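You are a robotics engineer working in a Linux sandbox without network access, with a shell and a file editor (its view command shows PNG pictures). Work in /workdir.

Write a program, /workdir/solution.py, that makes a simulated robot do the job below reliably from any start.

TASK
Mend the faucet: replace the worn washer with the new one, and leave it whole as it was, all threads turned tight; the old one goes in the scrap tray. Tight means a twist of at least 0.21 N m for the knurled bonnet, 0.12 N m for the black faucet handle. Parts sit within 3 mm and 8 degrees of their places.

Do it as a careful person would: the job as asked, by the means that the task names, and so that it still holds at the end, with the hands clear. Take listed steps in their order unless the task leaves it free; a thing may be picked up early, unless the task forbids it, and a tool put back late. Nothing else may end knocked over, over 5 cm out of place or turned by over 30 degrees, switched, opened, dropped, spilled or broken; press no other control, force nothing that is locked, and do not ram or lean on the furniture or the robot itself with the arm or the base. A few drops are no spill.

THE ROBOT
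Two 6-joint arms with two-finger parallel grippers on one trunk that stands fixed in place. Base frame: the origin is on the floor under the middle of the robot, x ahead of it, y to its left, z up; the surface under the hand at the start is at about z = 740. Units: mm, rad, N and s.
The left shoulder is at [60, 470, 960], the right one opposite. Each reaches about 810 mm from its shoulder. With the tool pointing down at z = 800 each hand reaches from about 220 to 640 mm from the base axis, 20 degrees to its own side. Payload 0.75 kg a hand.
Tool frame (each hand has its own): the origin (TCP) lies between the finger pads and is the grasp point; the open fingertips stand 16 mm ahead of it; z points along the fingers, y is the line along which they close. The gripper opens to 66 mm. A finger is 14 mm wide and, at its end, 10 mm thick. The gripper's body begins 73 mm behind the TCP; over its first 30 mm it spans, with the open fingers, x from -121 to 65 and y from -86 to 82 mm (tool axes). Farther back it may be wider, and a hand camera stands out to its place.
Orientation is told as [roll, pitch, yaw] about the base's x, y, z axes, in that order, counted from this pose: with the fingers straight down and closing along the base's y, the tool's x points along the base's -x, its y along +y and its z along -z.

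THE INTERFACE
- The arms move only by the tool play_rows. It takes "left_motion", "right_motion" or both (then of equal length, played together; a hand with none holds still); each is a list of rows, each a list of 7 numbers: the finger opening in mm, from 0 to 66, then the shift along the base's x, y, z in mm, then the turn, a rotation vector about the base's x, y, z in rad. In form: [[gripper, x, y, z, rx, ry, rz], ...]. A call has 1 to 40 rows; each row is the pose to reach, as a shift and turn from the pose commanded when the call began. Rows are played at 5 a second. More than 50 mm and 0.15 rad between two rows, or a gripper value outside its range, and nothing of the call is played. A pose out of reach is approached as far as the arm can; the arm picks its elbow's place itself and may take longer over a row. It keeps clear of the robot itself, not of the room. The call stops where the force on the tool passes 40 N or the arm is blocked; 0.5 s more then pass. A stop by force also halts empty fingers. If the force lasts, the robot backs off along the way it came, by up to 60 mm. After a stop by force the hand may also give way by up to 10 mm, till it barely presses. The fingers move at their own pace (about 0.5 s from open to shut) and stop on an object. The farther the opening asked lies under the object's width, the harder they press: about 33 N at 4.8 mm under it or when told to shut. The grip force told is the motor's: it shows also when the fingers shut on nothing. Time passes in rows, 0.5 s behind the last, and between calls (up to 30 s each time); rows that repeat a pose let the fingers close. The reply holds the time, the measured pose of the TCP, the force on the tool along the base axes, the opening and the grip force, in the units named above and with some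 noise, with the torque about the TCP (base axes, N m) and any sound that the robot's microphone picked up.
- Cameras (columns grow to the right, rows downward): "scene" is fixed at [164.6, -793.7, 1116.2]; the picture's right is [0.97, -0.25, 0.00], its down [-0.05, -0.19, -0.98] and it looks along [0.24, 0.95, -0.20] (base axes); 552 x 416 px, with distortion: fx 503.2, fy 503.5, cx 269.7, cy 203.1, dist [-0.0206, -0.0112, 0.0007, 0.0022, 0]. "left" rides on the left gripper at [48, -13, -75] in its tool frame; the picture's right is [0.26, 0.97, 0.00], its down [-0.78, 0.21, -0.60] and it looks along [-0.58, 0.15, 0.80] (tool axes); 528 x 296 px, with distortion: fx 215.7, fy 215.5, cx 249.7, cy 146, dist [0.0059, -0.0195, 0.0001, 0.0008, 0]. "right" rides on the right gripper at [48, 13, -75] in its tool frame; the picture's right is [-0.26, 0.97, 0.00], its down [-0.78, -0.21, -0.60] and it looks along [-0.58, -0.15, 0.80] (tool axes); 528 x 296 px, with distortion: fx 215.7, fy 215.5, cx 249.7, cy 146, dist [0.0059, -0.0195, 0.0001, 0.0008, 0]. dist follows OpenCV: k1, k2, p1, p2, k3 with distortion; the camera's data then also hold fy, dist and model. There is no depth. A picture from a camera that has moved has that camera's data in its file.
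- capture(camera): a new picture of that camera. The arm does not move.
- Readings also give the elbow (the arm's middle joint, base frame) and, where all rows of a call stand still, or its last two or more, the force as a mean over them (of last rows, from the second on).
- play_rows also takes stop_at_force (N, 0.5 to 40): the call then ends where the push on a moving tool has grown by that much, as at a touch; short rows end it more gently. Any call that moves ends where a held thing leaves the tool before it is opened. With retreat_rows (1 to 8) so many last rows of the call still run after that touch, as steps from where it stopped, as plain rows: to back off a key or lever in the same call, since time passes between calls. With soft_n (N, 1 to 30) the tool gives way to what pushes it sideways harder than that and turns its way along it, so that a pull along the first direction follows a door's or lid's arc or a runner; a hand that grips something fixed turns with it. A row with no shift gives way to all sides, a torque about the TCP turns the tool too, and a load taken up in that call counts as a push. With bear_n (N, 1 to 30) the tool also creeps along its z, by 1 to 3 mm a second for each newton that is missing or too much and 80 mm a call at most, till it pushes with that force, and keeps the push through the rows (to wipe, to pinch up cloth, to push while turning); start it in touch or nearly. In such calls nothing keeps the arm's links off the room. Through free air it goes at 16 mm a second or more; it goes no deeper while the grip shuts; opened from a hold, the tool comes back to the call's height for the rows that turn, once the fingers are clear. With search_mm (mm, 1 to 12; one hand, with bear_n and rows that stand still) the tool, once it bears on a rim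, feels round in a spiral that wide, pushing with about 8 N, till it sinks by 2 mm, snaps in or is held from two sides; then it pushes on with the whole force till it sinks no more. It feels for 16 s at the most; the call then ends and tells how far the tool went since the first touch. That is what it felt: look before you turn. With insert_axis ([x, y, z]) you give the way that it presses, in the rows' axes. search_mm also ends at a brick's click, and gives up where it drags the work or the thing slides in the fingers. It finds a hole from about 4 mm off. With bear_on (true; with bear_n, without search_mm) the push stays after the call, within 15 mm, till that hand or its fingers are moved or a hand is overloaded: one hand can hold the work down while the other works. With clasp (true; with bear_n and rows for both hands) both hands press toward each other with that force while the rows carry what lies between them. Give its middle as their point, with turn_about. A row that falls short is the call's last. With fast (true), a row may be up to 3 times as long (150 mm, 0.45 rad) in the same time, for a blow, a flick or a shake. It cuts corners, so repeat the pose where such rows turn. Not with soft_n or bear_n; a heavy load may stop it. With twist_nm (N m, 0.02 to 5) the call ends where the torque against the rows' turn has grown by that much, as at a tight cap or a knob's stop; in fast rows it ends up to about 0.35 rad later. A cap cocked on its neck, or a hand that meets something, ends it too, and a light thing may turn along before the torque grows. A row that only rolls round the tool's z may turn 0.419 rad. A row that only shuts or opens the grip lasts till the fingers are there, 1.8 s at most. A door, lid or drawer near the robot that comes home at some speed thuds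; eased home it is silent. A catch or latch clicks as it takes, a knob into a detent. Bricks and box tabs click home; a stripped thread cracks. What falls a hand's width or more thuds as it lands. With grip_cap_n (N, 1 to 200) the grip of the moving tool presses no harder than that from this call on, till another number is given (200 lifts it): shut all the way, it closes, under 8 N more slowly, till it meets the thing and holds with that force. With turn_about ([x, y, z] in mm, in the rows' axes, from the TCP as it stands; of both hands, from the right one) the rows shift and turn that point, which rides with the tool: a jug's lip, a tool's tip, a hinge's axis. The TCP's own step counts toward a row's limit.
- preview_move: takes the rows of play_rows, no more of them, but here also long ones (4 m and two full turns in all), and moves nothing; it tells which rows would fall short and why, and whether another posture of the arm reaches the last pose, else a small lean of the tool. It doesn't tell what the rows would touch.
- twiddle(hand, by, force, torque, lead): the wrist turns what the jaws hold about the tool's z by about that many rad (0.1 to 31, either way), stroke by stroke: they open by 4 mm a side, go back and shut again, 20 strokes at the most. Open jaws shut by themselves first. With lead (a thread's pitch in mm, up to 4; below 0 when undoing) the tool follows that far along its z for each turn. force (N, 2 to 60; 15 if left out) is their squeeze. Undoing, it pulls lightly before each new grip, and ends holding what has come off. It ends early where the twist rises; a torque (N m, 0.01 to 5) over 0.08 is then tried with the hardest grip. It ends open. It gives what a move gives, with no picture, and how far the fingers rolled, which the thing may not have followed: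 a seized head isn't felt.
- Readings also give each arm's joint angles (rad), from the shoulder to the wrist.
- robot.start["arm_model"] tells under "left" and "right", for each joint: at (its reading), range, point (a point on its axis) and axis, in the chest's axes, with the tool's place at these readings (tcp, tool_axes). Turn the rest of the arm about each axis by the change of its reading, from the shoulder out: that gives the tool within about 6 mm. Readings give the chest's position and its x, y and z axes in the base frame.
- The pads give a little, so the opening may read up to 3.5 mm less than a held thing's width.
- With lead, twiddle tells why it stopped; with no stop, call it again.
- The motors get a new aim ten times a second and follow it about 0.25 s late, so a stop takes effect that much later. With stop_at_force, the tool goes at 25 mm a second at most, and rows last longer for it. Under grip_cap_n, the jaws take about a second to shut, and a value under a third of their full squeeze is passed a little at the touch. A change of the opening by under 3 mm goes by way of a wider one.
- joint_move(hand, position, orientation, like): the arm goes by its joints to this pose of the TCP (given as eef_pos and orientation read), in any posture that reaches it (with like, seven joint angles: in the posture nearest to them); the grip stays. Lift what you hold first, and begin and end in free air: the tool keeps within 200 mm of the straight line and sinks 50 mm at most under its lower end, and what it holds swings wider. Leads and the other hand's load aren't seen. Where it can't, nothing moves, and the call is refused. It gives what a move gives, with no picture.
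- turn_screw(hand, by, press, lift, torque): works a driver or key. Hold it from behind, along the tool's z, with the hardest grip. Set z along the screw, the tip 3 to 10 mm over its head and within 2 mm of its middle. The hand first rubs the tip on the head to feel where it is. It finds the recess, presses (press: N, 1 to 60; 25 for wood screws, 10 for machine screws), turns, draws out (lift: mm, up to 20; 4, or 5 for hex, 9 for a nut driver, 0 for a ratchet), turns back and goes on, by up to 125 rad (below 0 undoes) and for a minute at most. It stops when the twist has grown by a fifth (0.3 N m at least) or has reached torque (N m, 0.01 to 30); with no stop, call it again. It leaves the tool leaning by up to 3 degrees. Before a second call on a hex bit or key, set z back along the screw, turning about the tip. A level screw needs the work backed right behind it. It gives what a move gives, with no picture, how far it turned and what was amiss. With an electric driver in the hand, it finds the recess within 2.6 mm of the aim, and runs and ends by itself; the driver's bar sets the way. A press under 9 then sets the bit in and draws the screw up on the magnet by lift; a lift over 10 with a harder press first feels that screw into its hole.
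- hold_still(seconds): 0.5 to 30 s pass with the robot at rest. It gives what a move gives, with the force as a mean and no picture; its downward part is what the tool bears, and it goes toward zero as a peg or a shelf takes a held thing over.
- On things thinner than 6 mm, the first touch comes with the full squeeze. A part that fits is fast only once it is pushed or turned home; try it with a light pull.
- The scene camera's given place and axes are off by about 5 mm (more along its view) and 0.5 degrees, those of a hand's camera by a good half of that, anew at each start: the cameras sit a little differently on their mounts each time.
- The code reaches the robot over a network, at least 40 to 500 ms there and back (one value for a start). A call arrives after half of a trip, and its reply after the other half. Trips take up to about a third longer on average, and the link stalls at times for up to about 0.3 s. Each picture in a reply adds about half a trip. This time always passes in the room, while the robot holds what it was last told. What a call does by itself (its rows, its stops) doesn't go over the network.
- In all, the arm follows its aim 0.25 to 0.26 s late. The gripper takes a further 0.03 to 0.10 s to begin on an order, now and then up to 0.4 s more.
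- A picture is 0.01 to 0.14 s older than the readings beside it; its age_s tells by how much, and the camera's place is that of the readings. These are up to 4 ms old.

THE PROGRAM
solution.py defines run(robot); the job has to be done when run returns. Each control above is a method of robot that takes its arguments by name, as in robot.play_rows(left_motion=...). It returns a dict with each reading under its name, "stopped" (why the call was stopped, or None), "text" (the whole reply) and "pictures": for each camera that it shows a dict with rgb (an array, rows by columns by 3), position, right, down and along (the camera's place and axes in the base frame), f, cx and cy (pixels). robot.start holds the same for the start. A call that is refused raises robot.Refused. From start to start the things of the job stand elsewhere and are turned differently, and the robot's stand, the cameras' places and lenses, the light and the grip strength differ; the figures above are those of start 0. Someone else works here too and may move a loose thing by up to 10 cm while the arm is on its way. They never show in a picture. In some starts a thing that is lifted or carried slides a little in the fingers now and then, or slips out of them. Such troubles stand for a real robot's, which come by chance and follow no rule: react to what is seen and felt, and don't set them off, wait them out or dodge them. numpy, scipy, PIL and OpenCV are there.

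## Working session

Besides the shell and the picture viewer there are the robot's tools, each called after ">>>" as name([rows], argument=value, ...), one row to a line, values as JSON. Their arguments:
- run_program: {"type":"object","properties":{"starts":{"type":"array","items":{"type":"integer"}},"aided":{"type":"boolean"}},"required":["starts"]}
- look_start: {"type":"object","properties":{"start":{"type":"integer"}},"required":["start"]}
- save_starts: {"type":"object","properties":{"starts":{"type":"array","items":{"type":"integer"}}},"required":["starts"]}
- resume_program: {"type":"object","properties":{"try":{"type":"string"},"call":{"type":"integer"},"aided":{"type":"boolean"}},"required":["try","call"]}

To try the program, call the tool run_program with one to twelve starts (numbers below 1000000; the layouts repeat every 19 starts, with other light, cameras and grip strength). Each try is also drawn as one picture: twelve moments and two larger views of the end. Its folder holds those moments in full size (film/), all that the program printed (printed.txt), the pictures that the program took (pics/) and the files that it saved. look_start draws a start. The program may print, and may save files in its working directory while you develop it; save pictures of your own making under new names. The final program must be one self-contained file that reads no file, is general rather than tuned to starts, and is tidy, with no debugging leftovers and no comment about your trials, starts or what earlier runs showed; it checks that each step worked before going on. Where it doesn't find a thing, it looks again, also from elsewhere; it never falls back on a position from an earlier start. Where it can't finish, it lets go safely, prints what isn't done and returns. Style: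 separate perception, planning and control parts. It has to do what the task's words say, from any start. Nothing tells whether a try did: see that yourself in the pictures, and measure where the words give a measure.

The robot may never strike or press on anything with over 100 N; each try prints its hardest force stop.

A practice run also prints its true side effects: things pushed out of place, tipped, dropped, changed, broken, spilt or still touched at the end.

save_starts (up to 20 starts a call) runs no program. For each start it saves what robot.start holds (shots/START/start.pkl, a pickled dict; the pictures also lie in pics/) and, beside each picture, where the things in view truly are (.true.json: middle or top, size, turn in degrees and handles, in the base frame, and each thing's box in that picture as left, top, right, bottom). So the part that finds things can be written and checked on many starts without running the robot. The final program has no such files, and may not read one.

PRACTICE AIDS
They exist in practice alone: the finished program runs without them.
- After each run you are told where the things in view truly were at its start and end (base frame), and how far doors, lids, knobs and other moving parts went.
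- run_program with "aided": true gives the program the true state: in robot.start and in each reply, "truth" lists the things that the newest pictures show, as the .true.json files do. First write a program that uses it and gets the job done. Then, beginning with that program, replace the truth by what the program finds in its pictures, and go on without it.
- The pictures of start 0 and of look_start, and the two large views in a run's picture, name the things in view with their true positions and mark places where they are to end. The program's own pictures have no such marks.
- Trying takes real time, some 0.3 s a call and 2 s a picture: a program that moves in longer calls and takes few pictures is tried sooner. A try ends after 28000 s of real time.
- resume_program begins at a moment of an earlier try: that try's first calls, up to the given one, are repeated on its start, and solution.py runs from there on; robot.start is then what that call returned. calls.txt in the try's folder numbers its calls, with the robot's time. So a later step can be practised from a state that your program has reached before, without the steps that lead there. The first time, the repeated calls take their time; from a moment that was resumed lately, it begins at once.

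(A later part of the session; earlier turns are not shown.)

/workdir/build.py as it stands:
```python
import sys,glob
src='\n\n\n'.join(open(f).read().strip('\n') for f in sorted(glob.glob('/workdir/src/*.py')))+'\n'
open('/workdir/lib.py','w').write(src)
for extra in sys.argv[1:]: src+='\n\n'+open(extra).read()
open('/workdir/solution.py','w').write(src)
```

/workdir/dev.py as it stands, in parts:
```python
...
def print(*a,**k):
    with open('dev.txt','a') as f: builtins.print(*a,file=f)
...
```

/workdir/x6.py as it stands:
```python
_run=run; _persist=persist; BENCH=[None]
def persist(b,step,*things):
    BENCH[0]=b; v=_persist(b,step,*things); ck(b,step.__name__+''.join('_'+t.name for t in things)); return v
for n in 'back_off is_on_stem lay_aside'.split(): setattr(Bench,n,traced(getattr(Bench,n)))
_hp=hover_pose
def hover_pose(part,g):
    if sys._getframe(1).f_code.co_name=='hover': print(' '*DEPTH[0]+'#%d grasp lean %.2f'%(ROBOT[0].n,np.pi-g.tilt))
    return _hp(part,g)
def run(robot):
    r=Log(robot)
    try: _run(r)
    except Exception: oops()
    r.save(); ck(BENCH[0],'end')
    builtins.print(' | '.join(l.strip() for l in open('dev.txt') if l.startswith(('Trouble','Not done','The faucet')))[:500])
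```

```bash
cd /workdir && cat src/70_skills.py
```

```text
# =====================================================================================
# Skills
# =====================================================================================

# Views for calibrating a hand: the side from which it looks, its lean and roll, and the least distance.
CALIBRATION_VIEWS = [(0, -0.2, 0, 330), (0, 0, 0, 220), (-0.9, 0.6, 0.2, 170), (-1.6, 0, 0, 200), (-2.3, -0.2, 0, 200),
                     (0, 0.8, -0.3, 170), (0, 0, 0.4, 200), (0.9, 0.3, 0, 180), (1.6, 0, 0, 200), (0, 0.1, 0, 160)]
# Places in the faucet's frame over which the table is searched.
SURVEY_PLACES = [(-60, -130, 0), (-60, 130, 0), (-140, 0, 0), (40, 170, 0), (40, -170, 0), (-170, 180, 0),
                 (-170, -180, 0), (-50, 280, 0), (-50, -260, 0)]
THREAD_TURN = 6 * np.pi  # how far the threads turn, from taking hold to tight
LEAST_TURN = 0.7 * THREAD_TURN  # a thread that is tight sooner than this has jammed
WOUND = 2.75  # a stroke turns the last joint from this far on one side to as far on the other


class Bench:
    """The two hands at the faucet, and what they can do there."""

    def __init__(self, robot):
        self.robot = robot
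        self.hands = [Hand(robot, side) for side in ("left", "right")]
        self.room = self.main = self.active = None
        self.calibrated = []
        self.mounted = {}  # the parts that are on the stem, and how far each is screwed down
        self.doubtful_places = []  # where setting a part down has not worked

    # ---- Getting about ----

    def other(self, hand):
        return self.hands[hand is self.hands[0]]

    def travel(self, hand, pose, margin=20.0, without=()):
        goal = hand.arm.angles_for(pose)
        if goal is None:
            raise Trouble(f"the {hand.side} hand does not reach {pose.p.round()}")
        hand.follow(route(hand.arm, hand.angles, goal, self.room.gauge(hand.opening, hand.load, without), margin))

    def park(self, hand):
        self.travel(hand, tool_pose(hand.arm.shoulder * [1, 0.8, 1] + (190, 0, 120)), 30)

    def use(self, hand):
        """Make this the hand that works, with the other one out of its way."""
        if hand is not self.active:
            self.park(self.other(hand))
            self.active = hand
        if hand not in self.calibrated:
            self.calibrate(hand)

    def shots(self, hand, kind, target, distance, count, **options):
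        """Shots of a place, each from another side."""
        clearance = self.room.gauge(hand.opening, hand.load)
        for pose in islice(views(hand.arm, self.room, kind, target, distance, clearance, **options), count):
            self.use(hand)
            self.travel(hand, pose, 25)
            yield hand.look(self.room.bodies(without=[kind]))

    def back_off(self):
        """Get the active hand clear after a trouble, and see where a part that it has lost has gone."""
        hand = self.active
        if hand is None:
            return
        lost = hand.part if hand.has_lost_load else None
        if lost or not hand.load:
            hand.let_go(max(hand.grip, (lost.width if lost else hand.opening) + STEM_SLACK))
        ahead, aside, up = self.room.faucet.pose.into(hand.pose.p)
        if lost:
            self.room.things[lost] = Body(lost.solids, upright(self.room.faucet.pose.out((ahead, aside, lost.foot))))
        if hand is self.main and np.hypot(ahead, aside) < 35:
            self.leave_stem()
            if lost and self.is_on_stem(lost):
                self.note_mounted(lost)
        elif up < 70:
            hand.glide(hand.pose.shifted((70 - up) * Z), free=False)

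    def finish(self):
        """Let go of anything that is held, by feel if no place is seen to be free, and take the hand away."""
        hand = self.active
        if hand is None:
            return
        with suppress(Trouble):
            self.lay_aside(hand)
        if hand.load and not hand.has_lost_load:
            for place in self.likely_places(hand.part, hand)[:1]:
                self.set_down(hand, place, by_feel=True)
        self.park(hand)

    # ---- Getting to know the place ----

    def find_faucet(self):
        """Find the faucet, and make the hand that reaches over it the main one."""
        scenes = (Shot(self.robot.capture(camera="scene")["pictures"]["scene"], []) for _ in range(2))
        faucet = next(filter(None, map(spot_faucet, chain(scenes, (hand.look([]) for hand in self.hands)))), None)
        if faucet is None:
            raise Trouble("the faucet is not to be seen")
        self.room, self.calibrated, self.mounted = Room(faucet), [], {}
        self.main = min(self.hands, key=lambda hand: length(hand.arm.shoulder - faucet.pose.p))
        self.use(self.main)

        def stretch(hand):
            return hand.arm.stretch(tool_pose(self.room.on_stem(STEM_TOP + HANDLE.grip), 0))

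        if stretch(self.main) > -3:
            self.use(self.other(self.main))
            self.main = min(self.hands, key=stretch)
        self.room.faucet = Body(STAND, self.room.faucet.pose)
        for part in (WORN_WASHER, BONNET, HANDLE):
            self.note_mounted(part, THREAD_TURN)

    def calibrate(self, hand):
        """Learn the errors of a hand's readings, and the faucet's pose, from views of the faucet."""
        arm, room = hand.arm, self.room
        spread = (12, 12, 2, 0, 0, 0.02) if self.calibrated else (20, 20, 5, 0, 0, 0.1)
        faucet = Body(room.faucet.solids, room.faucet.pose, spread)
        arm.errors, fit = np.zeros(12), Fit([arm, faucet])
        if not self.calibrated:
            room.faucet = faucet
        hand.set_grip(WIDE_OPEN)
        for side, lean, roll, least in CALIBRATION_VIEWS:
            margin, target = 30 if len(fit.shots) < 4 else 18, faucet.pose.out((20, 0, 100))
            clearance = room.gauge(WIDE_OPEN)
            poses = (viewpoint(arm, target, distance, arm.bearing(target) + side, lean + more, roll)
                     for more in (0, 0.3, 0.6) for distance in range(least, 380, 15))
            pose = next((pose for pose in poses if clearance(pose) > margin and arm.angles_for(pose) is not None), None)
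            if pose:
                self.travel(hand, pose, margin)
                shot = hand.look([faucet, *room.things.values()])
                if not fit.shots:
                    hand.set_grip(18)
                    narrow = hand.look([])
                    hand.set_grip(WIDE_OPEN)
                    place_camera(shot, narrow)
                    fit.add(narrow, narrow.fingers)
                fit.add(shot, shot.fingers)
                fit.add(shot, faucet, brightness)
        fit.refine(fit.shots, (3, 2, 2))
        if len(fit.shots) < 4 or fit.support(faucet) < 0.56:
            raise Trouble(f"the {hand.side} hand's pictures do not fit the faucet")
        if self.calibrated:
            self.reconcile(arm, faucet.pose.p)
        self.calibrated.append(hand)

    def reconcile(self, arm, seen):
        """Find the first joints' offsets, which neither hand sees alone: both must have the faucet at one place."""
        first, known = self.calibrated[0].arm, self.room.faucet.pose.p
        rates = np.c_[np.cross(first.axes[0], known - first.points[0]), np.cross(seen - arm.points[0], arm.axes[0])]
        offsets = np.linalg.solve(rates[:2], (seen - known)[:2])
        first.errors[0] += offsets[0]
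        arm.errors[0] += offsets[1]
        for body in self.room.bodies():
            body.move(first.swivel(offsets[0]))

    def note_mounted(self, part, turned=0.1):
        """Count a part as on the stem; one with a thread may have taken hold there."""
        self.mounted[part] = turned if part.thread else 0.0
        self.room.things[part] = Body(part.solids, self.room.faucet.pose @ part.seated)

    def note(self, shots, kind, middle, radius, axis=Z):
        """Seek a thing in some shots, and keep its place if it is there."""
        if body := spot(shots, kind, self.room.faucet.pose, middle, radius, axis):
            self.room.things[kind] = body
            if kind is NEW_WASHER and (block := spot(shots, BLOCK, self.room.faucet.pose, body.pose.p, 50)):
                self.room.peg = block.pose.p
        return body

    def look_closely(self, hand, kind):
        """Seek a thing round its last place; one that has fallen over is looked at from three sides."""
        last, shots, body = self.room.things[kind].pose, [], None
        for shot in self.shots(hand, kind, last.p, 260 if kind is TRAY else 190, 3):
            shots.append(shot)
            body = self.note(shots, kind, last.p, 130, last.R[:, 2])
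            if body and max(last.tilt, body.pose.tilt) < FALLEN:
                break
        return body is not None

    def find(self, kind):
        """Find a thing on the table: where it was last seen, or else anywhere round the faucet."""
        faucet, last = self.room.faucet.pose, self.room.things.get(kind)
        hands = [self.active] + [self.other(self.active)] * (not self.active.load)
        if last and self.look_closely(self.active, kind):
            return
        places = list(faucet.out(SURVEY_PLACES))
        if last:
            places.sort(key=lambda place: length(place - last.pose.p))
        for hand, place in product(hands, places):
            for shot in self.shots(hand, kind, place, 340, 1):
                if self.note([shot], kind, place, 200) and self.look_closely(hand, kind):
                    return
        self.room.things.pop(kind, None)
        raise Trouble(f"the {kind.name} is not to be found")

    def likely_places(self, part, taker):
        """Places where the active hand might set a part down for the taker; those that have failed come last."""
        places = islice(parking_places(self.active.arm, taker.arm, self.room, part, self.active.load), 6)
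        return sorted(places, key=lambda place: sum(length(place - other) < 20 for other in self.doubtful_places))

    def free_place(self, part, taker):
        """The first of the likely places that is seen to be bare."""
        for place in self.likely_places(part, taker):
            shots = self.shots(self.active, None, place, 240, 1)
            if any(is_bare(shot, self.room.faucet.pose, place, 35, 0.3 if self.active.load else 0.7) for shot in shots):
                return place
        raise Trouble(f"there is no free place for the {part.name}")

    # ---- Handling parts on the table ----

    def take(self, hand, part):
        """Count a part that the fingers have shut on as their load."""
        pose = hand.pose.inverse() @ self.room.things.pop(part).pose
        pose = Pose(pose.p * [1, 0, 1], turn(np.arctan2(pose.R[0, 2], pose.R[2, 2]) * Y))
        hand.part, hand.load = part, Body(part.solids, pose, held=True)

    def check_load(self, hand):
        """See how its load sits in a hand now; gives the shot."""
        shot = hand.look(self.room.bodies())
        shot.bodies.remove(hand.load)
        hand.load = spot_held(shot, hand.part, hand.load.pose) or hand.load
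        shot.bodies.append(hand.load)
        return shot

    def hover(self, hand, part):
        """Bring a hand over a part on the table, following it if it has moved; gives the grasp."""
        for _ in range(4):
            body = self.room.things[part]
            choice = plan_grasp(hand.arm, self.room, part, body)[1]
            if choice is None:
                raise Trouble(f"the {part.name} is out of the {hand.side} hand's reach")
            self.travel(hand, hover_pose(part, grasp_pose(part, body, *choice)))
            if body.pose.tilt > FALLEN:  # how it lies is better known from the three sides than from here
                return grasp_pose(part, body, *choice)
            seen = self.note([hand.look(self.room.bodies(without=[part]))], part, body.pose.p, 45)
            if not seen or seen.pose.tilt > FALLEN:
                break
            if length(seen.pose.p - body.pose.p) < 8:
                return grasp_pose(part, seen, *choice)
        raise Trouble(f"the {part.name} is not as it was seen")

    def pick(self, hand, part):
        """Pick a part up from the table; if it slides nearly out of the fingers, set it back."""
        self.use(hand)
        hand.set_grip(part.width + PICK_SLACK)
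        grasp = self.hover(hand, part)
        body, table = self.room.things[part], self.room.faucet.pose.p[2]
        hand.glide(grasp.shifted(-8 * grasp.R[:, 2]), 5)
        hand.settle(grasp.shifted(-8 * grasp.R[:, 2]), 1.2)
        hand.sink(grasp.shifted((table - body.bottom) * Z))  # down to whatever the part stands on
        if not hand.pinch(part):
            raise Trouble(f"the fingers have missed the {part.name}")
        self.take(hand, part)
        hand.glide(hand.pose.shifted(40 * Z), 8)
        self.check_load(hand)
        if not is_deep(hand.load):
            self.set_down(hand, np.r_[body.pose.p[:2], table])

    def set_down(self, hand, place, by_feel=False):
        """Set the part in a hand down on the table, as upright as can be."""
        part = hand.part
        self.doubtful_places.append(place)
        choice = plan_setting(hand.arm, self.room, part, hand.load, place, setting_tilts(part))
        if choice is None:
            raise Trouble(f"the {part.name} cannot be set down there")
        self.travel(hand, setting_pose(hand.load, place, *choice).shifted(40 * Z))
        if not (is_bare(self.check_load(hand), self.room.faucet.pose, place, 30, 0) or by_feel):
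            raise Trouble(f"the place for the {part.name} is no longer free")
        pose = setting_pose(hand.load, place, *choice)
        hand.settle(pose.shifted((30 if by_feel else 10) * Z), 1.5)
        if hand.sink(pose.shifted(-10 * Z)) > 16 and not by_feel:
            raise Trouble(f"the {part.name} does not get down to the table")
        self.room.things[part] = Body(part.solids, hand.pose @ hand.load.pose)
        self.doubtful_places.pop()
        hand.let_go(part.width + PICK_SLACK)
        hand.glide(hover_pose(part, hand.pose))

    def lay_aside(self, taker):
        """Set what the active hand holds, if anything, down on the table."""
        if self.active.load:
            self.set_down(self.active, self.free_place(self.active.part, taker))

    def picker(self, part):
        """The main hand, unless the other one reaches a part much better and can bring it nearer."""
        hands = self.main, self.other(self.main)
        costs = [plan_grasp(hand.arm, self.room, part, self.room.things[part])[0] for hand in hands]
        places = parking_places(hands[1].arm, hands[0].arm, self.room, part)
        return hands[bool(costs[0] > max(AWKWARD, costs[1]) and list(islice(places, 1)))]

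    def fetch(self, part):
        """Get a part from the table into the main hand, ready for the stem; till then, set it down and grip it anew."""
        main = self.main
        for _ in range(6):
            self.lay_aside(main)
            self.use(main)
            self.find(part)
            self.pick(self.picker(part), part)
            if main.load and main.load.pose.tilt > np.pi - 0.7 and plan_insertion(main.arm, self.room, part, main.load):
                return
        raise Trouble(f"the {part.name} does not get into the fingers as it should")

    def drop_in_tray(self):
        """Lay the worn washer, which the active hand holds, in the tray."""
        hand = self.active
        for _ in range(4):
            pose = plan_drop(hand.arm, self.room, hand.load)
            if pose is None:
                raise Trouble("the tray is out of reach")
            self.travel(hand, pose.shifted(50 * Z))
            if is_over_tray(self.check_load(hand), self.room.faucet.pose, pose.out(hand.load.pose.p) - 8 * Z):
                hand.glide(pose.shifted(12 * Z))
                hand.sink(pose)
                hand.let_go(WORN_WASHER.width + STEM_SLACK)
                return hand.glide(pose.shifted(50 * Z))
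            self.find(TRAY)
        raise Trouble("the tray does not stay where it is seen")

    def is_scrapped(self):
        """Whether the worn washer is seen in the tray."""
        place = self.room.things[TRAY].pose.p
        return any(self.note([shot], TRAY, place, 130) and holds_scrap(shot, self.room.things[TRAY].pose)
                   for shot in self.shots(self.active, TRAY, place, 230, 2))

    # ---- Handling parts on the faucet; all by the main hand ----

    def enter(self, pose):
        """Bring the hand in over the stem from the side, above a pose."""
        hand = self.main
        gate = gate_pose(hand.arm, self.room, pose, hand.load)
        hand.settle(beside(hand.arm, gate), 2)
        hand.glide(gate)

    def rise(self):
        """Draw the hand up till it is clear of the stem, or its load is seen to slide out of it."""
        hand, start = self.main, self.main.pose
        for _ in range(5):
            if hand.load and not is_deep(hand.load):
                break
            gate = gate_pose(hand.arm, self.room, start, hand.load)
            if hand.pose.p[2] > gate.p[2] - 2:
                break
            hand.glide(gate.shifted(Z), 6, free=gate.p[2] - hand.pose.p[2] < 8)
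            if hand.load:
                self.check_load(hand)

    def leave_stem(self):
        """Draw the hand up and away from the stem; an empty one first unwinds its last joint."""
        hand = self.main
        if not hand.load:
            hand.roll(-hand.wound)
        self.rise()
        hand.glide(beside(hand.arm, hand.pose))

    def grip_on_stem(self, part, foot, wound):
        """Wind the open hand's last joint, centre it on the stem, and shut it; whether the part is in it."""
        hand, place = self.main, self.room.on_stem(foot + part.grip)
        if abs(wound - hand.wound) > 0.2:
            hand.settle(tool_pose(place, hand.yaw), 3)
            hand.roll(wound - hand.wound)
        hand.settle(tool_pose(place, hand.yaw))
        hand.set_grip(0)
        return hand.grips(part)

    def reach_to_stem(self, part):
        """Bring the open fingers to a part on the stem."""
        hand, place = self.main, self.room.on_stem(max(part.seat + part.grip, STEM_TOP + 20))
        self.use(hand)
        hand.set_grip(part.width + STEM_SLACK + 6)
        pose = tool_pose(place, hand.arm.bearing(place))
        self.travel(hand, beside(hand.arm, pose))
        self.enter(pose)

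    def is_on_stem(self, part):
        """Feel for a part on the stem."""
        self.reach_to_stem(part)
        felt = self.grip_on_stem(part, part.seat + 1, 0)
        self.main.set_grip(part.width + STEM_SLACK)
        self.leave_stem()
        return felt

    def comes_free(self):
        """Try what the fingers hold with a light pull."""
        hand, before = self.main, self.main.pose
        for pull, least in ((8, 1.0), (14, 4.0)):
            hand.glide(before.shifted(pull * Z), 4, free=False)
            if hand.pose.p[2] - before.p[2] < least:
                hand.relax()
                return False
        return True

    def stroke(self, part, by, pace, **options):
        """Turn the part that the fingers hold on the stem, and count how far; gives why that was stopped."""
        hand, wound = self.main, self.main.wound
        stopped = hand.roll(by, pace, **options)
        self.mounted[part] += wound - hand.wound
        return stopped

    def lift_off(self, part):
        """Lift the part that the fingers hold off the stem; False if it stays there, or has to be put back."""
        hand = self.main
        if not (self.comes_free() and hand.grips(part)):
            self.note_mounted(part)
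            return False
        self.room.things[part] = Body(part.solids, upright(hand.pose.p + (part.foot - part.grip) * Z))
        del self.mounted[part]
        self.take(hand, part)
        self.rise()
        if not is_deep(hand.load):
            self.slip_over(hand.yaw)
            return False
        self.leave_stem()
        return True

    def take_off(self, part):
        """Unscrew a part if it has a thread, and lift it off the stem."""
        hand = self.main
        self.reach_to_stem(part)
        for attempt in range(10):
            screwed = np.clip(self.mounted[part] / THREAD_TURN, 0, 1)
            risen = (1 - screwed) * part.thread if part.thread else (0, 1.5, -1.5)[attempt % 3]
            if self.grip_on_stem(part, part.seat + risen, -WOUND if screwed else 0) and screwed:
                self.stroke(part, 2 * WOUND, 0.3)
            if self.mounted[part] <= 0 and hand.grips(part) and self.lift_off(part):
                return
            hand.set_grip(part.width + STEM_SLACK)
        raise Trouble(f"the {part.name} does not come off")

    def over_stem(self, yaw, foot, offset=(0, 0, 0)):
        """The pose at which the main hand holds its load on the stem's axis, with the foot at this height."""
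        hand = self.main
        pose = holding_pose(hand.load, self.room.on_stem(foot + hand.part.foot) + offset, yaw)
        return hand.arm.within_reach(pose, self.room.on_stem(foot))

    def put_on(self):
        """Bring the part in the main hand to the stem, and slip it over."""
        hand, part = self.main, self.main.part
        yaw = plan_insertion(hand.arm, self.room, part, hand.load)
        if yaw is None:
            raise Trouble(f"the {part.name} does not reach the stem as it is held")
        self.travel(hand, beside(hand.arm, gate_pose(hand.arm, self.room, self.over_stem(yaw, part.seat), hand.load)))
        self.check_load(hand)
        self.enter(self.over_stem(yaw, part.seat))
        self.slip_over(yaw)

    def slip_over(self, yaw):
        """Feel the part in the main hand down over the stem, to its seat or its thread, and let go of it."""
        hand, part = self.main, self.main.part
        start, rest = STEM_TOP - part.hollow + 4, part.seat + part.thread

        def sink(offset):
            return rest - 3 + hand.sink(self.over_stem(yaw, rest - 3, offset), 5)

        for offset in chain([(0, 0, 0)] * 2, 1.5 * circle(1.5, 1.2), 3 * circle(3, 1.7)):
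            hand.glide(self.over_stem(yaw, start, offset), 6, free=False)
            self.check_load(hand)
            hand.settle(self.over_stem(yaw, start, offset), 0.6)
            height = sink(offset)
            for _ in range(3):
                if rest + 4 < height < STEM_TOP - 3:
                    hand.jiggle(self.over_stem(yaw, height - 5, offset))
                    height = sink(offset)
            if height < rest + 4:
                hand.let_go(part.width + STEM_SLACK)
                return self.note_mounted(part)
        raise Trouble(f"the {part.name} does not go onto the stem")

    def turn_in(self, part, by, pace, twist):
        """One stroke clockwise, bearing down lightly; whether the twist has ended it."""
        hand, stopped = self.main, ""
        if self.grip_on_stem(part, part.seat + part.thread / 2, WOUND):
            hand.glide(hand.pose.shifted(-3 * Z), free=False, ease=False)
            stopped = self.stroke(part, -by, pace, twist_nm=twist)
            if not stopped:
                hand.anchor()
        hand.set_grip(part.width + STEM_SLACK)
        return "torque" in stopped

    def tighten(self, part):
        """Screw a part down till it seats, then slowly on to its torque; False if that fails, or it jams early."""
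        shares = chain((1.0, 0.85), repeat(0.75))  # a grip that slips is asked for less, yet for well over tight
        for _ in range(9):
            if self.turn_in(part, 2 * WOUND, 0.14, 0.08) and self.turn_in(part, 1.15, 0.03, next(shares) * part.twist):
                return self.mounted[part] > LEAST_TURN
        return False

    def is_seated(self, part):
        target = self.room.faucet.pose.out((-20, 0, part.seat))
        for shot in self.shots(self.main, part, target, 160, 3, leans=(0.7, 0.5, 0.3)):
            height = height_over_seat(shot, part, self.room.faucet.pose)
            if height is not None and abs(height) < 2.5:
                return True
        return False
```

```bash
cd /workdir && cat src/80_job.py src/50_control.py
```

```text
# =====================================================================================
# The job
# =====================================================================================
# Each step goes on from what is already done, so that it can be tried again after a trouble.

ATTEMPTS = 6


def remove(bench, part):
    """Take a part off the faucet, and stand it on the table."""
    if part in bench.mounted:
        bench.use(bench.main)
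        place = bench.free_place(part, bench.main)
        bench.take_off(part)
        bench.set_down(bench.main, place)
    bench.lay_aside(bench.main)


def scrap(bench, washer):
    """Get the worn washer into the tray, from the stem or from wherever it has fallen."""
    if washer in bench.mounted:
        bench.find(TRAY)
        bench.take_off(washer)
    elif not bench.active.load:
        if bench.is_scrapped():
            return
        bench.fetch(washer)
    bench.drop_in_tray()
    if not bench.is_scrapped():
        raise Trouble(f"the {washer.name} is not seen in the tray")


def install(bench, part):
    """Put a part on the faucet and, if it has a thread, turn it tight; take it off again if it does not sit right."""
    if part in bench.mounted:
        bench.reach_to_stem(part)
    else:
        bench.fetch(part)
        bench.put_on()
    tight = not part.thread or bench.tighten(part)
    bench.leave_stem()
    if not (tight and bench.is_seated(part)):
        if bench.is_on_stem(part):
            bench.take_off(part)
        else:
            del bench.mounted[part]
        raise Trouble(f"the {part.name} does not sit right")


STEPS = [
    ("finding the faucet", Bench.find_faucet),
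    ("finding the scrap tray", Bench.find, TRAY),
    ("finding the new washer", Bench.find, NEW_WASHER),
    ("taking the handle off", remove, HANDLE),
    ("taking the bonnet off", remove, BONNET),
    ("putting the worn washer in the tray", scrap, WORN_WASHER),
    ("putting the new washer in", install, NEW_WASHER),
    ("screwing the bonnet on tight", install, BONNET),
    ("screwing the handle on tight", install, HANDLE),
]


def persist(bench, step, *things):
    """Try a step till it has worked; whether it has."""
    troubles = (Trouble, bench.robot.Refused, np.linalg.LinAlgError)
    for _ in range(ATTEMPTS):
        try:
            step(bench, *things)
            return True
        except troubles as trouble:
            print(f"Trouble: {trouble}.")
            with suppress(*troubles):
                bench.back_off()
    return False


def run(robot):
    bench, steps = Bench(robot), list(STEPS)
    while steps and persist(bench, *steps[0][1:]):
        steps.pop(0)
    persist(bench, Bench.finish)
    print("Not done: " + "; ".join(step[0] for step in steps) + "." if steps else "The faucet is mended.")
# =====================================================================================
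# Control
# =====================================================================================

WIDE_OPEN = 66.0
GENTLE_GRIP, FULL_GRIP = 6.0, 200.0
ROW_MM, ROW_RAD, MOST_ROWS = 48.0, 0.14, 40  # the limits of play_rows
MISS_WEIGHTS = np.array([1, 1, 0.4, 50, 50, 10])  # what counts in a pose: the place across, and the tilt


class DeadBands:
    """Where each joint sticks: it rests within band of its command plus centre. Both are learnt as it moves."""

    SCATTER = 0.002  # how far a joint that slips ends from where it was expected

    def __init__(self):
        self.centre = np.array([0.0, 0.013, 0.007, 0.0, 0.0, 0.0])
        self.band = np.array([0.003, 0.013, 0.008, 0.003, 0.004, 0.002])
        self.doubt = np.array([np.diag([0.002 + 0.2 * band, 0.0005 + 0.15 * band]) ** 2 for band in self.band])

    def command(self, angles, ways=0):
        """The command that drags the joints to angles in these directions; with none, it leaves them at ease there."""
        return angles - self.centre + ways * self.band

    def learn(self, goal, reached, ways, travel):
        for k in np.flatnonzero(ways):
            doubt = self.doubt[k] + np.diag([0.0005 + 0.004 * travel, 0.0003]) ** 2
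            miss, weights = np.clip(reached[k] - goal[k], -0.012, 0.012), np.array([1.0, -ways[k]])
            gain = doubt @ weights / (weights @ doubt @ weights + self.SCATTER ** 2)
            self.centre[k] += gain[0] * miss
            self.band[k] = np.clip(self.band[k] + gain[1] * miss, 0.001, 0.04)
            self.doubt[k] = doubt - np.outer(gain, weights @ doubt)


class Hand:
    """One arm with its gripper and camera. Poses given to it and by it are true ones, not readings."""

    def __init__(self, robot, side):
        self.robot, self.side = robot, side
        start = robot.start
        chest = Pose(start["chest position"], np.array(start["chest axes"]).T)
        self.arm = Arm(start["arm_model"][side], chest, picture_pose(start["pictures"][side]))
        self.bands = DeadBands()
        self.read(start)
        self.grip = WIDE_OPEN
        self.part = self.load = None  # the part that it carries, and that part's body
        self.anchor()

    def read(self, reply):
        roll, pitch, yaw = reply[f"{self.side}_orientation"]
        axes = turn(yaw * Z) @ turn(pitch * Y) @ turn(roll * X) @ TOOL_DOWN
        self.read_pose = Pose(reply[f"{self.side}_eef_pos"], axes)
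        told = np.array(reply[f"{self.side}_joint angles"])[Arm.JOINTS]
        solved = self.arm.solve(self.read_pose, told)
        self.angles = told if solved is None else solved
        self.opening = reply[f"{self.side}_gripper_width"]
        self.reply = reply

    @property
    def pose(self):
        return self.arm.true_pose(self.angles)

    @property
    def has_lost_load(self):
        return self.load is not None and self.opening < 10

    def grips(self, part):
        return abs(self.opening - part.width) < 3.5

    def anchor(self):
        """Command the pose that the tool has, so that it is known what later rows count from."""
        self.aim = self.arm.chain(self.bands.command(self.angles))[0]
        axes = self.aim.R @ TOOL_DOWN
        orientation = [np.arctan2(axes[2, 1], axes[2, 2]), -np.arcsin(axes[2, 0]), np.arctan2(axes[1, 0], axes[0, 0])]
        self.read(self.robot.joint_move(hand=self.side, position=self.aim.p.tolist(),
                                        orientation=[float(angle) for angle in orientation],
                                        like=np.insert(self.angles, 2, 0).tolist()))

    def look(self, bodies):
        picture = self.robot.capture(camera=self.side)["pictures"][self.side]
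        return Shot(picture, bodies + [self.load] * bool(self.load), self.arm, self.angles, self.opening)

    def send(self, steps, **options):
        """Play rows of steps from the present aim; gives why that was stopped, if it was."""
        rows = [[self.grip, *np.asarray(step, float).tolist()] for step in steps]
        self.read(self.robot.play_rows(**{f"{self.side}_motion": rows}, **options))
        self.aim = self.aim.nudged(np.asarray(steps[-1], float))
        stopped = self.reply["stopped"] or ("out of reach" if "out of reach" in self.reply["text"] else "")
        if stopped:
            self.anchor()
        return stopped

    def play(self, commands):
        """Send the joints through these commands, a row for each or more."""
        aims, last = [], self.aim
        for command in commands:
            step = last.step_to(self.arm.chain(command)[0])
            count = int(max(length(step[:3]) / ROW_MM, length(step[3:]) / ROW_RAD)) + 1
            aims += [last.nudged(step * (k + 1) / count) for k in range(count)]
            last = aims[-1]
        while aims:
            steps = [self.aim.step_to(aim) for aim in aims[:MOST_ROWS]]
            count = next((k for k, step in enumerate(steps) if length(step[3:]) > 2.5), MOST_ROWS)
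            stopped, aims = self.send(steps[:count]), aims[count:]
            if self.has_lost_load:
                raise Trouble(f"the {self.part.name} has slipped out of the fingers")
            if stopped:
                raise Trouble(f"the {self.side} hand has been stopped on its way")

    def follow(self, path, free=True, ease=True):
        """Drag the joints along a path of angles, then leave them at ease. Only free moves teach the bands."""
        before, reached, ways, commands = self.angles, self.angles, np.zeros(6), []
        for angles in path:
            moving = np.abs(angles - reached) > 0.00025
            ways, reached = np.where(moving, np.sign(angles - reached), ways), np.where(moving, angles, reached)
            commands.append(self.bands.command(angles, ways))
        self.play(commands + [commands[-1]] * 2 + [self.bands.command(path[-1])] * ease)
        if free:
            self.bands.learn(path[-1], self.angles, ways, np.abs(path[-1] - before)[1:3].max())

    def angles_for(self, pose):
        angles = self.arm.angles_for(self.arm.within_reach(pose, pose.p, 3), self.angles, 0.01)
        if angles is None:
            raise Trouble(f"the {self.side} hand does not reach {pose.p.round()}")
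        return angles

    def glide(self, pose, pace=12.0, **options):
        """Go to a pose on a straight line, by pace mm a row."""
        start, step = self.pose, self.pose.step_to(pose)
        count = int(max(length(step[:3]), 200 * length(step[3:])) / pace) + 1
        self.follow([self.angles_for(start.nudged(step * (k + 1) / count)) for k in range(count)], **options)

    def miss(self, pose):
        return length(MISS_WEIGHTS * self.pose.step_to(pose))

    def correct(self, pose):
        """Step toward a nearby pose with those joints only whose move gains more than its scatter loses."""
        tool, rates = self.arm.chain(self.angles + self.arm.errors[:6])
        miss, rates = MISS_WEIGHTS * tool.step_to(pose), MISS_WEIGHTS[:, None] * rates
        options = []
        for choice in range(1, 64):
            chosen = rates * (choice >> np.arange(6) & 1)
            change = np.linalg.pinv(chosen) @ miss
            options.append((length(miss - rates @ change) ** 2 + length(0.7 * DeadBands.SCATTER * chosen) ** 2, change))
        self.follow([self.angles + min(options, key=score_of)[1]])

    def settle(self, pose, tolerance=0.8, tries=10):
        """Go to a nearby pose in free air, and correct until the tool is within tolerance of it."""
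        bands = deepcopy(self.bands)
        for attempt in range(tries):
            miss = self.miss(pose)
            if miss < tolerance * (1 + attempt / tries):
                break
            if miss > 5 and attempt > 3:
                self.bands = bands  # a hindered move teaches nothing true
                self.relax()
                raise Trouble(f"something is in the {self.side} hand's way")
            if miss < 6:
                self.correct(pose)
            else:
                self.glide(pose)

    def relax(self):
        self.follow([self.angles], free=False)

    def sink(self, goal, push=7.0):
        """Go down over a pose step by step, till it is reached or the tool lags by push; how far above it that is."""
        push = min(push, length((goal.p - self.arm.shoulder)[:2]) / 70)  # near its shoulder the arm is stiffer
        left = aim = self.pose.p[2] - goal.p[2]
        while left > 1.0 and left - aim < push - 1:
            aim = max(min(aim, left) - np.clip(left, 2, 4), left - push)
            self.glide(goal.shifted(aim * Z), free=False)
            left = self.pose.p[2] - goal.p[2]
        if left - aim > 2:
            self.relax()
        return left

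    def jiggle(self, pose, size=3.0):
        """Sweep to and fro across a pose, first along the arm and then sideways."""
        along = self.arm.inward(pose.p)
        wave = size * np.sin(np.linspace(0, 2 * np.pi, 15))
        shifts = [amount * way for way in (along, np.cross(Z, along)) for amount in wave]
        self.follow([self.angles_for(pose.shifted(shift)) for shift in shifts], free=False)

    def set_grip(self, opening, rows=2, **options):
        self.grip = float(np.clip(opening, 0, WIDE_OPEN))
        self.send([np.zeros(6)] * rows, **options)

    def pinch(self, part):
        """Shut the fingers, gently till they are felt to have the part, lest it shoots away; whether they have it."""
        opening = self.grip
        self.set_grip(0, rows=8, grip_cap_n=GENTLE_GRIP)
        self.set_grip(0 if self.grips(part) else opening, grip_cap_n=FULL_GRIP)
        return self.grips(part)

    def let_go(self, opening):
        self.part = self.load = None
        self.set_grip(opening)

    def roll(self, by, pace=0.4, **options):
        """Turn the tool about its own axis, anticlockwise as seen from behind it; gives why that was stopped."""
        count = int(abs(by) / pace) + 1
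        return self.send([np.r_[0, 0, 0, -by * (k + 1) / count * self.aim.R[:, 2]] for k in range(count)], **options)

    @property
    def yaw(self):
        return Pose(R=self.pose.R @ TOOL_DOWN).yaw

    @property
    def wound(self):
        """How far the last joint is turned from its middle, anticlockwise as seen from behind the tool."""
        return -self.angles[5] * np.sign(self.arm.axes[5] @ self.arm.tool.R[:, 2])
```

```bash
cd /workdir && export OMP_NUM_THREADS=1 && (timeout 560 python t56.py bnht 0 > /tmp/r0.txt 2>&1 & timeout 560 python t56.py bnht 1 > /tmp/r1.txt 2>&1; wait); cut -c1-400 /tmp/r0.txt /tmp/r1.txt
```

```text
(no output)
```

```bash
cd /workdir && export OMP_NUM_THREADS=1 && python build.py dev.py x6.py && python lint.py | tail -5; (nohup timeout 3000 python t56.py bnht 0 > /tmp/r0.txt 2>&1 &) ; python -c "print([(s,s%19) for s in (141,160,179,198,140,133,142,143,144,145,146,147)])"
```

```text
shadows .Bench.__init__ side
shadows .Bench.calibrate side
unused globals {'run'}
unknown attrs {'simplices', 'joint_move', 'capture', 'play_rows', 'Refused', 'neighbors', 'default_rng', 'standard_normal'}
long lines 0 120 lines 2079
[(141, 8), (160, 8), (179, 8), (198, 8), (140, 7), (133, 0), (142, 9), (143, 10), (144, 11), (145, 12), (146, 13), (147, 14)]
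```

>>> run_program(starts=[141,160,179,140,133,148,149,150,151,153,154,155], aided=true)

```text
start 141: the program ran to its end; ended at 963 s after 383 calls; force stops 0; side effects: none; picture: runs/028_start141/film.png
truly, at the start (base frame, mm): new washer middle [407.0, -54.0, 756.0], turned 122.0 degrees; knurled bonnet middle [500.0, -110.0, 854.0], turned -90.0 degrees; black faucet handle middle [500.0, -110.0, 917.0], turned -90.0 degrees; scrap top [417.0, -244.0, 744.0], turned -60.0 degrees; scrap tray middle [417.0, -244.0, 751.0], turned -60.0 degrees; washer block middle [399.0, -40.0, 749.0], turned -105.0 degrees
truly, at the end (base frame, mm): new washer middle [500.0, -110.0, 856.0], turned -132.0 degrees; knurled bonnet middle [500.0, -110.0, 854.0], turned -82.0 degrees; black faucet handle middle [500.0, -110.0, 917.0], turned -71.0 degrees; worn washer middle [417.0, -244.0, 748.0], turned -97.0 degrees; scrap top [417.0, -244.0, 744.0], turned -60.0 degrees; teal tap handle middle [360.0, 380.0, 767.0], turned 90.0 degrees; yellow pressure knob middle [360.0, 295.0, 747.0], turned 90.0 degrees; scrap tray middle [417.0, -244.0, 751.0], turned -60.0 degrees; keg lid middle [470.0, 370.0, 749.0], turned 90.0 degrees; blue relief valve middle [470.0, 280.0, 754.0], turned 90.0 degrees; valve rest middle [470.0, 280.0, 745.0], turned -90.0 degrees; mini keg middle [500.0, 550.0, 843.0], turned -90.0 degrees
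The faucet is mended.

start 160: the program ran to its end; ended at 929 s after 349 calls; force stops 0; side effects: none; picture: runs/028_start160/film.png
truly, at the start (base frame, mm): new washer middle [407.0, -54.0, 756.0], turned 122.0 degrees; knurled bonnet middle [500.0, -110.0, 854.0], turned -90.0 degrees; black faucet handle middle [500.0, -110.0, 917.0], turned -90.0 degrees; scrap top [417.0, -244.0, 744.0], turned -60.0 degrees; teal tap handle middle [360.0, 380.0, 767.0], turned 90.0 degrees; mini keg middle [500.0, 550.0, 843.0], turned -90.0 degrees; scrap tray middle [417.0, -244.0, 751.0], turned -60.0 degrees; yellow pressure knob middle [360.0, 295.0, 747.0], turned 90.0 degrees; keg lid middle [470.0, 370.0, 749.0], turned 90.0 degrees
truly, at the end (base frame, mm): new washer middle [500.0, -110.0, 856.0], turned 32.0 degrees; knurled bonnet middle [500.0, -110.0, 854.0], turned -98.0 degrees; black faucet handle middle [500.0, -110.0, 917.0], turned -74.0 degrees; worn washer middle [415.0, -243.0, 748.0], turned -97.0 degrees; scrap top [417.0, -244.0, 744.0], turned -60.0 degrees; teal tap handle middle [360.0, 380.0, 767.0], turned 90.0 degrees; yellow pressure knob middle [360.0, 295.0, 747.0], turned 90.0 degrees; scrap tray middle [417.0, -244.0, 751.0], turned -60.0 degrees; keg lid middle [470.0, 370.0, 749.0], turned 90.0 degrees; blue relief valve middle [470.0, 280.0, 754.0], turned 90.0 degrees; valve rest middle [470.0, 280.0, 745.0], turned -90.0 degrees; mini keg middle [500.0, 550.0, 843.0], turned -90.0 degrees
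Trouble: the place for the bonnet is no longer free. | The faucet is mended.

start 179: the program ran to its end; ended at 917 s after 376 calls; force stops 0; side effects: none; picture: runs/028_start179/film.png
truly, at the start (base frame, mm): new washer middle [407.0, -54.0, 756.0], turned 122.0 degrees; knurled bonnet middle [500.0, -110.0, 854.0], turned -90.0 degrees; black faucet handle middle [500.0, -110.0, 917.0], turned -90.0 degrees; scrap top [417.0, -244.0, 744.0], turned -60.0 degrees; washer block middle [399.0, -40.0, 749.0], turned -105.0 degrees; scrap tray middle [417.0, -244.0, 751.0], turned -60.0 degrees
truly, at the end (base frame, mm): new washer middle [499.0, -109.0, 856.0], turned -130.0 degrees; knurled bonnet middle [500.0, -110.0, 854.0], turned -80.0 degrees; black faucet handle middle [500.0, -110.0, 917.0], turned -82.0 degrees; worn washer middle [420.0, -242.0, 748.0], turned -97.0 degrees; scrap top [417.0, -244.0, 744.0], turned -60.0 degrees; teal tap handle middle [360.0, 380.0, 767.0], turned 90.0 degrees; yellow pressure knob middle [360.0, 295.0, 747.0], turned 90.0 degrees; keg lid middle [470.0, 370.0, 749.0], turned 90.0 degrees; scrap tray middle [417.0, -244.0, 751.0], turned -60.0 degrees; blue relief valve middle [470.0, 280.0, 754.0], turned 90.0 degrees; valve rest middle [470.0, 280.0, 745.0], turned -90.0 degrees; mini keg middle [500.0, 550.0, 843.0], turned -90.0 degrees
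Trouble: the place for the bonnet is no longer free. | The faucet is mended.

start 140: the program ran to its end; ended at 938 s after 339 calls; force stops 0; side effects: none; picture: runs/028_start140/film.png
truly, at the start (base frame, mm): new washer middle [380.0, 80.0, 756.0], turned -124.0 degrees; knurled bonnet middle [400.0, -60.0, 854.0], turned -90.0 degrees; black faucet handle middle [400.0, -60.0, 917.0], turned -90.0 degrees; scrap top [442.0, -252.0, 744.0], turned -103.0 degrees; washer block middle [380.0, 80.0, 749.0], turned -124.0 degrees; scrap tray middle [442.0, -252.0, 751.0], turned -103.0 degrees
truly, at the end (base frame, mm): new washer middle [400.0, -60.0, 856.0], turned -133.0 degrees; knurled bonnet middle [400.0, -60.0, 854.0], turned -97.0 degrees; black faucet handle middle [400.0, -60.0, 917.0], turned -67.0 degrees; worn washer middle [441.0, -252.0, 748.0], turned 27.0 degrees; scrap top [442.0, -252.0, 744.0], turned -103.0 degrees; teal tap handle middle [260.0, 430.0, 767.0], turned 90.0 degrees; yellow pressure knob middle [260.0, 345.0, 747.0], turned 90.0 degrees; blue relief valve middle [370.0, 330.0, 754.0], turned 90.0 degrees; keg lid middle [370.0, 420.0, 749.0], turned 90.0 degrees; valve rest middle [370.0, 330.0, 745.0], turned -90.0 degrees; grey gas regulator middle [485.0, 335.0, 772.0], turned -90.0 degrees; black beer tap middle [474.0, 420.0, 772.0], turned -90.0 degrees; mini keg middle [400.0, 600.0, 843.0], turned -90.0 degrees; scrap tray middle [442.0, -252.0, 751.0], turned -103.0 degrees
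The faucet is mended.

start 133: the program ran to its end; ended at 1118 s after 417 calls; force stops 0; side effects: none; picture: runs/028_start133/film.png
truly, at the start (base frame, mm): new washer middle [317.0, 173.0, 756.0], turned -67.0 degrees; knurled bonnet middle [400.0, -10.0, 854.0], turned -90.0 degrees; black faucet handle middle [400.0, -10.0, 917.0], turned -90.0 degrees; scrap top [375.0, -119.0, 744.0], turned -60.0 degrees; washer block middle [317.0, 173.0, 749.0], turned -67.0 degrees; scrap tray middle [375.0, -119.0, 751.0], turned -60.0 degrees
truly, at the end (base frame, mm): new washer middle [400.0, -10.0, 856.0], turned -13.0 degrees; knurled bonnet middle [400.0, -10.0, 854.0], turned -81.0 degrees; black faucet handle middle [400.0, -10.0, 917.0], turned -86.0 degrees; worn washer middle [377.0, -119.0, 748.0], turned -164.0 degrees; scrap top [375.0, -119.0, 744.0], turned -60.0 degrees; teal tap handle middle [260.0, 480.0, 767.0], turned 90.0 degrees; yellow pressure knob middle [260.0, 395.0, 747.0], turned 90.0 degrees; grey gas regulator middle [485.0, 385.0, 772.0], turned -90.0 degrees; washer block middle [318.0, 173.0, 749.0], turned -67.0 degrees; scrap tray middle [375.0, -119.0, 751.0], turned -60.0 degrees
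Trouble: the bonnet has slipped out of the fingers. | The faucet is mended.

start 148: the program ran to its end; ended at 906 s after 359 calls; force stops 0; side effects: none; picture: runs/028_start148/film.png
truly, at the start (base frame, mm): new washer middle [409.0, -55.0, 756.0], turned -60.0 degrees; knurled bonnet middle [500.0, -110.0, 854.0], turned -90.0 degrees; black faucet handle middle [500.0, -110.0, 917.0], turned -90.0 degrees; scrap top [501.0, -249.0, 744.0], turned -6.0 degrees; mini keg middle [500.0, 550.0, 843.0], turned -90.0 degrees; teal tap handle middle [360.0, 380.0, 767.0], turned 90.0 degrees; keg lid middle [470.0, 370.0, 749.0], turned 90.0 degrees; yellow pressure knob middle [360.0, 295.0, 747.0], turned 90.0 degrees; black beer tap middle [574.0, 370.0, 772.0], turned -90.0 degrees; blue relief valve middle [470.0, 280.0, 754.0], turned 90.0 degrees; washer block middle [409.0, -55.0, 749.0], turned -60.0 degrees; valve rest middle [470.0, 280.0, 745.0], turned -90.0 degrees; scrap tray middle [501.0, -249.0, 751.0], turned -6.0 degrees; grey gas regulator middle [585.0, 285.0, 772.0], turned -90.0 degrees
truly, at the end (base frame, mm): new washer middle [500.0, -110.0, 856.0], turned -27.0 degrees; knurled bonnet middle [500.0, -110.0, 854.0], turned -142.0 degrees; black faucet handle middle [500.0, -110.0, 917.0], turned -82.0 degrees; scrap top [501.0, -249.0, 744.0], turned -6.0 degrees; teal tap handle middle [360.0, 380.0, 767.0], turned 90.0 degrees; yellow pressure knob middle [360.0, 295.0, 747.0], turned 90.0 degrees; keg lid middle [470.0, 370.0, 749.0], turned 90.0 degrees; blue relief valve middle [470.0, 280.0, 754.0], turned 90.0 degrees; valve rest middle [470.0, 280.0, 745.0], turned -90.0 degrees; mini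 keg middle [500.0, 550.0, 843.0], turned -90.0 degrees; scrap tray middle [501.0, -249.0, 751.0], turned -6.0 degrees
The faucet is mended.

start 149: the program ran to its end; ended at 1073 s after 391 calls; force stops 0; side effects: none; picture: runs/028_start149/film.png
truly, at the start (base frame, mm): new washer middle [356.0, 172.0, 756.0], turned -96.0 degrees; knurled bonnet middle [400.0, -10.0, 854.0], turned -90.0 degrees; black faucet handle middle [400.0, -10.0, 917.0], turned -90.0 degrees; scrap top [346.0, -37.0, 747.0], turned 17.0 degrees; scrap tray middle [345.0, -37.0, 754.0], turned 17.0 degrees; washer block middle [356.0, 172.0, 749.0], turned -96.0 degrees
truly, at the end (base frame, mm): new washer middle [400.0, -10.0, 856.0], turned 1.0 degrees; knurled bonnet middle [400.0, -10.0, 854.0], turned -85.0 degrees; black faucet handle middle [400.0, -10.0, 917.0], turned -88.0 degrees; worn washer middle [346.0, -34.0, 751.0], turned -64.0 degrees; scrap top [346.0, -37.0, 747.0], turned 17.0 degrees; teal tap handle middle [260.0, 480.0, 767.0], turned 90.0 degrees; yellow pressure knob middle [260.0, 395.0, 747.0], turned 90.0 degrees; keg lid middle [370.0, 470.0, 749.0], turned 90.0 degrees; grey gas regulator middle [485.0, 385.0, 772.0], turned -90.0 degrees; washer block middle [358.0, 170.0, 749.0], turned -96.0 degrees; mini keg middle [400.0, 650.0, 843.0], turned -90.0 degrees
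The faucet is mended.

start 150: the program ran to its end; ended at 946 s after 347 calls; force stops 0; side effects: none; picture: runs/028_start150/film.png
truly, at the start (base frame, mm): new washer middle [353.0, 33.0, 756.0], turned -51.0 degrees; knurled bonnet middle [400.0, -60.0, 854.0], turned -90.0 degrees; black faucet handle middle [400.0, -60.0, 917.0], turned -90.0 degrees; scrap top [407.0, -130.0, 748.0], turned -168.0 degrees; washer block middle [353.0, 33.0, 749.0], turned -51.0 degrees; scrap tray middle [407.0, -130.0, 755.0], turned -168.0 degrees; blue relief valve middle [370.0, 330.0, 754.0], turned 90.0 degrees; yellow pressure knob middle [260.0, 345.0, 747.0], turned 90.0 degrees; valve rest middle [370.0, 330.0, 745.0], turned -90.0 degrees
truly, at the end (base frame, mm): new washer middle [400.0, -59.0, 856.0], turned -107.0 degrees; knurled bonnet middle [400.0, -60.0, 854.0], turned 138.0 degrees; black faucet handle middle [400.0, -60.0, 917.0], turned -88.0 degrees; worn washer middle [407.0, -133.0, 752.0], turned 125.0 degrees; scrap top [407.0, -130.0, 748.0], turned -168.0 degrees; teal tap handle middle [260.0, 430.0, 767.0], turned 90.0 degrees; yellow pressure knob middle [260.0, 345.0, 747.0], turned 90.0 degrees; blue relief valve middle [370.0, 330.0, 754.0], turned 90.0 degrees; keg lid middle [370.0, 420.0, 749.0], turned 90.0 degrees; valve rest middle [370.0, 330.0, 745.0], turned -90.0 degrees; mini keg middle [400.0, 600.0, 843.0], turned -90.0 degrees; grey gas regulator middle [485.0, 335.0, 772.0], turned -90.0 degrees; scrap tray middle [407.0, -130.0, 755.0], turned -168.0 degrees
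The faucet is mended.

start 151: the program ran to its end; ended at 919 s after 386 calls; force stops 0; side effects: none; picture: runs/028_start151/film.png
truly, at the start (base frame, mm): new washer middle [413.0, 45.0, 756.0], turned -53.0 degrees; knurled bonnet middle [500.0, -110.0, 854.0], turned -90.0 degrees; black faucet handle middle [500.0, -110.0, 917.0], turned -90.0 degrees; scrap top [456.0, -198.0, 744.0], turned 134.0 degrees; washer block middle [413.0, 45.0, 749.0], turned -53.0 degrees; scrap tray middle [456.0, -198.0, 751.0], turned 134.0 degrees; yellow pressure knob middle [360.0, 295.0, 747.0], turned 90.0 degrees; blue relief valve middle [470.0, 280.0, 754.0], turned 90.0 degrees
truly, at the end (base frame, mm): new washer middle [500.0, -110.0, 856.0], turned -69.0 degrees; worn washer middle [456.0, -196.0, 748.0], turned -26.0 degrees; scrap top [456.0, -198.0, 744.0], turned 134.0 degrees; teal tap handle middle [360.0, 380.0, 767.0], turned 90.0 degrees; yellow pressure knob middle [360.0, 295.0, 747.0], turned 90.0 degrees; keg lid middle [470.0, 370.0, 749.0], turned 90.0 degrees; blue relief valve middle [470.0, 280.0, 754.0], turned 90.0 degrees; valve rest middle [470.0, 280.0, 745.0], turned -90.0 degrees; mini keg middle [500.0, 550.0, 843.0], turned -90.0 degrees; scrap tray middle [456.0, -198.0, 751.0], turned 134.0 degrees
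The faucet is mended.

start 153: the program ran to its end; ended at 966 s after 350 calls; force stops 0; side effects: none; picture: runs/028_start153/film.png
truly, at the start (base frame, mm): new washer middle [358.0, 221.0, 756.0], turned -102.0 degrees; knurled bonnet middle [400.0, 40.0, 854.0], turned -90.0 degrees; black faucet handle middle [400.0, 40.0, 917.0], turned -90.0 degrees; scrap top [335.0, 91.0, 744.0], turned -91.0 degrees; washer block middle [358.0, 221.0, 749.0], turned -102.0 degrees; scrap tray middle [335.0, 91.0, 751.0], turned -91.0 degrees; blue relief valve middle [370.0, 430.0, 754.0], turned 90.0 degrees; valve rest middle [370.0, 430.0, 745.0], turned -90.0 degrees; yellow pressure knob middle [260.0, 445.0, 747.0], turned 90.0 degrees
truly, at the end (base frame, mm): knurled bonnet middle [400.0, 40.0, 854.0], turned -84.0 degrees; black faucet handle middle [400.0, 40.0, 917.0], turned -86.0 degrees; worn washer middle [334.0, 93.0, 748.0], turned -114.0 degrees; scrap top [335.0, 91.0, 744.0], turned -91.0 degrees; washer block middle [359.0, 221.0, 749.0], turned -102.0 degrees
The faucet is mended.

start 154: the program ran to its end; ended at 979 s after 361 calls; force stops 0; side effects: none; picture: runs/028_start154/film.png
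truly, at the start (base frame, mm): new washer middle [392.0, 129.0, 756.0], turned -70.0 degrees; knurled bonnet middle [400.0, -60.0, 854.0], turned -90.0 degrees; black faucet handle middle [400.0, -60.0, 917.0], turned -90.0 degrees; scrap top [421.0, -227.0, 744.0], turned -86.0 degrees; washer block middle [392.0, 129.0, 749.0], turned -70.0 degrees; scrap tray middle [421.0, -227.0, 751.0], turned -86.0 degrees; blue relief valve middle [370.0, 330.0, 754.0], turned 90.0 degrees; leaflet middle [634.0, -43.0, 873.0], turned -77.0 degrees
truly, at the end (base frame, mm): new washer middle [400.0, -60.0, 856.0], turned -79.0 degrees; knurled bonnet middle [400.0, -60.0, 854.0], turned -101.0 degrees; black faucet handle middle [400.0, -60.0, 917.0], turned -73.0 degrees; worn washer middle [421.0, -229.0, 748.0], turned 31.0 degrees; scrap top [421.0, -227.0, 744.0], turned -86.0 degrees; teal tap handle middle [260.0, 430.0, 767.0], turned 90.0 degrees; yellow pressure knob middle [260.0, 345.0, 747.0], turned 90.0 degrees; blue relief valve middle [370.0, 330.0, 754.0], turned 90.0 degrees; keg lid middle [370.0, 420.0, 749.0], turned 90.0 degrees; valve rest middle [370.0, 330.0, 745.0], turned -90.0 degrees; mini keg middle [400.0, 600.0, 843.0], turned -90.0 degrees; grey gas regulator middle [485.0, 335.0, 772.0], turned -90.0 degrees; black beer tap middle [474.0, 420.0, 772.0], turned -90.0 degrees; scrap tray middle [421.0, -227.0, 751.0], turned -86.0 degrees; washer block middle [393.0, 129.0, 749.0], turned -70.0 degrees
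The faucet is mended.

start 155: the program ran to its end; ended at 903 s after 342 calls; force stops 0; side effects: none; picture: runs/028_start155/film.png
truly, at the start (base frame, mm): new washer middle [528.0, 21.0, 756.0], turned -98.0 degrees; knurled bonnet middle [500.0, -160.0, 854.0], turned -90.0 degrees; black faucet handle middle [500.0, -160.0, 917.0], turned -90.0 degrees; scrap top [498.0, -288.0, 744.0], turned -120.0 degrees; mini keg middle [500.0, 500.0, 843.0], turned -90.0 degrees; teal tap handle middle [360.0, 330.0, 767.0], turned 90.0 degrees; keg lid middle [470.0, 320.0, 749.0], turned 90.0 degrees; scrap tray middle [498.0, -288.0, 751.0], turned -120.0 degrees; black beer tap middle [574.0, 320.0, 772.0], turned -90.0 degrees; yellow pressure knob middle [360.0, 245.0, 747.0], turned 90.0 degrees; lid gasket middle [360.0, 690.0, 743.0], turned -90.0 degrees
truly, at the end (base frame, mm): new washer middle [501.0, -160.0, 856.0], turned -109.0 degrees; knurled bonnet middle [500.0, -160.0, 854.0], turned -98.0 degrees; black faucet handle middle [500.0, -160.0, 917.0], turned -82.0 degrees; worn washer middle [496.0, -287.0, 748.0], turned -148.0 degrees; scrap top [498.0, -288.0, 744.0], turned -120.0 degrees; teal tap handle middle [360.0, 330.0, 767.0], turned 90.0 degrees; yellow pressure knob middle [360.0, 245.0, 747.0], turned 90.0 degrees; mini keg middle [500.0, 500.0, 843.0], turned -90.0 degrees; keg lid middle [470.0, 320.0, 749.0], turned 90.0 degrees; blue relief valve middle [470.0, 230.0, 754.0], turned 90.0 degrees; scrap tray middle [498.0, -288.0, 751.0], turned -120.0 degrees; valve rest middle [470.0, 230.0, 745.0], turned -90.0 degrees
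The faucet is mended.
```

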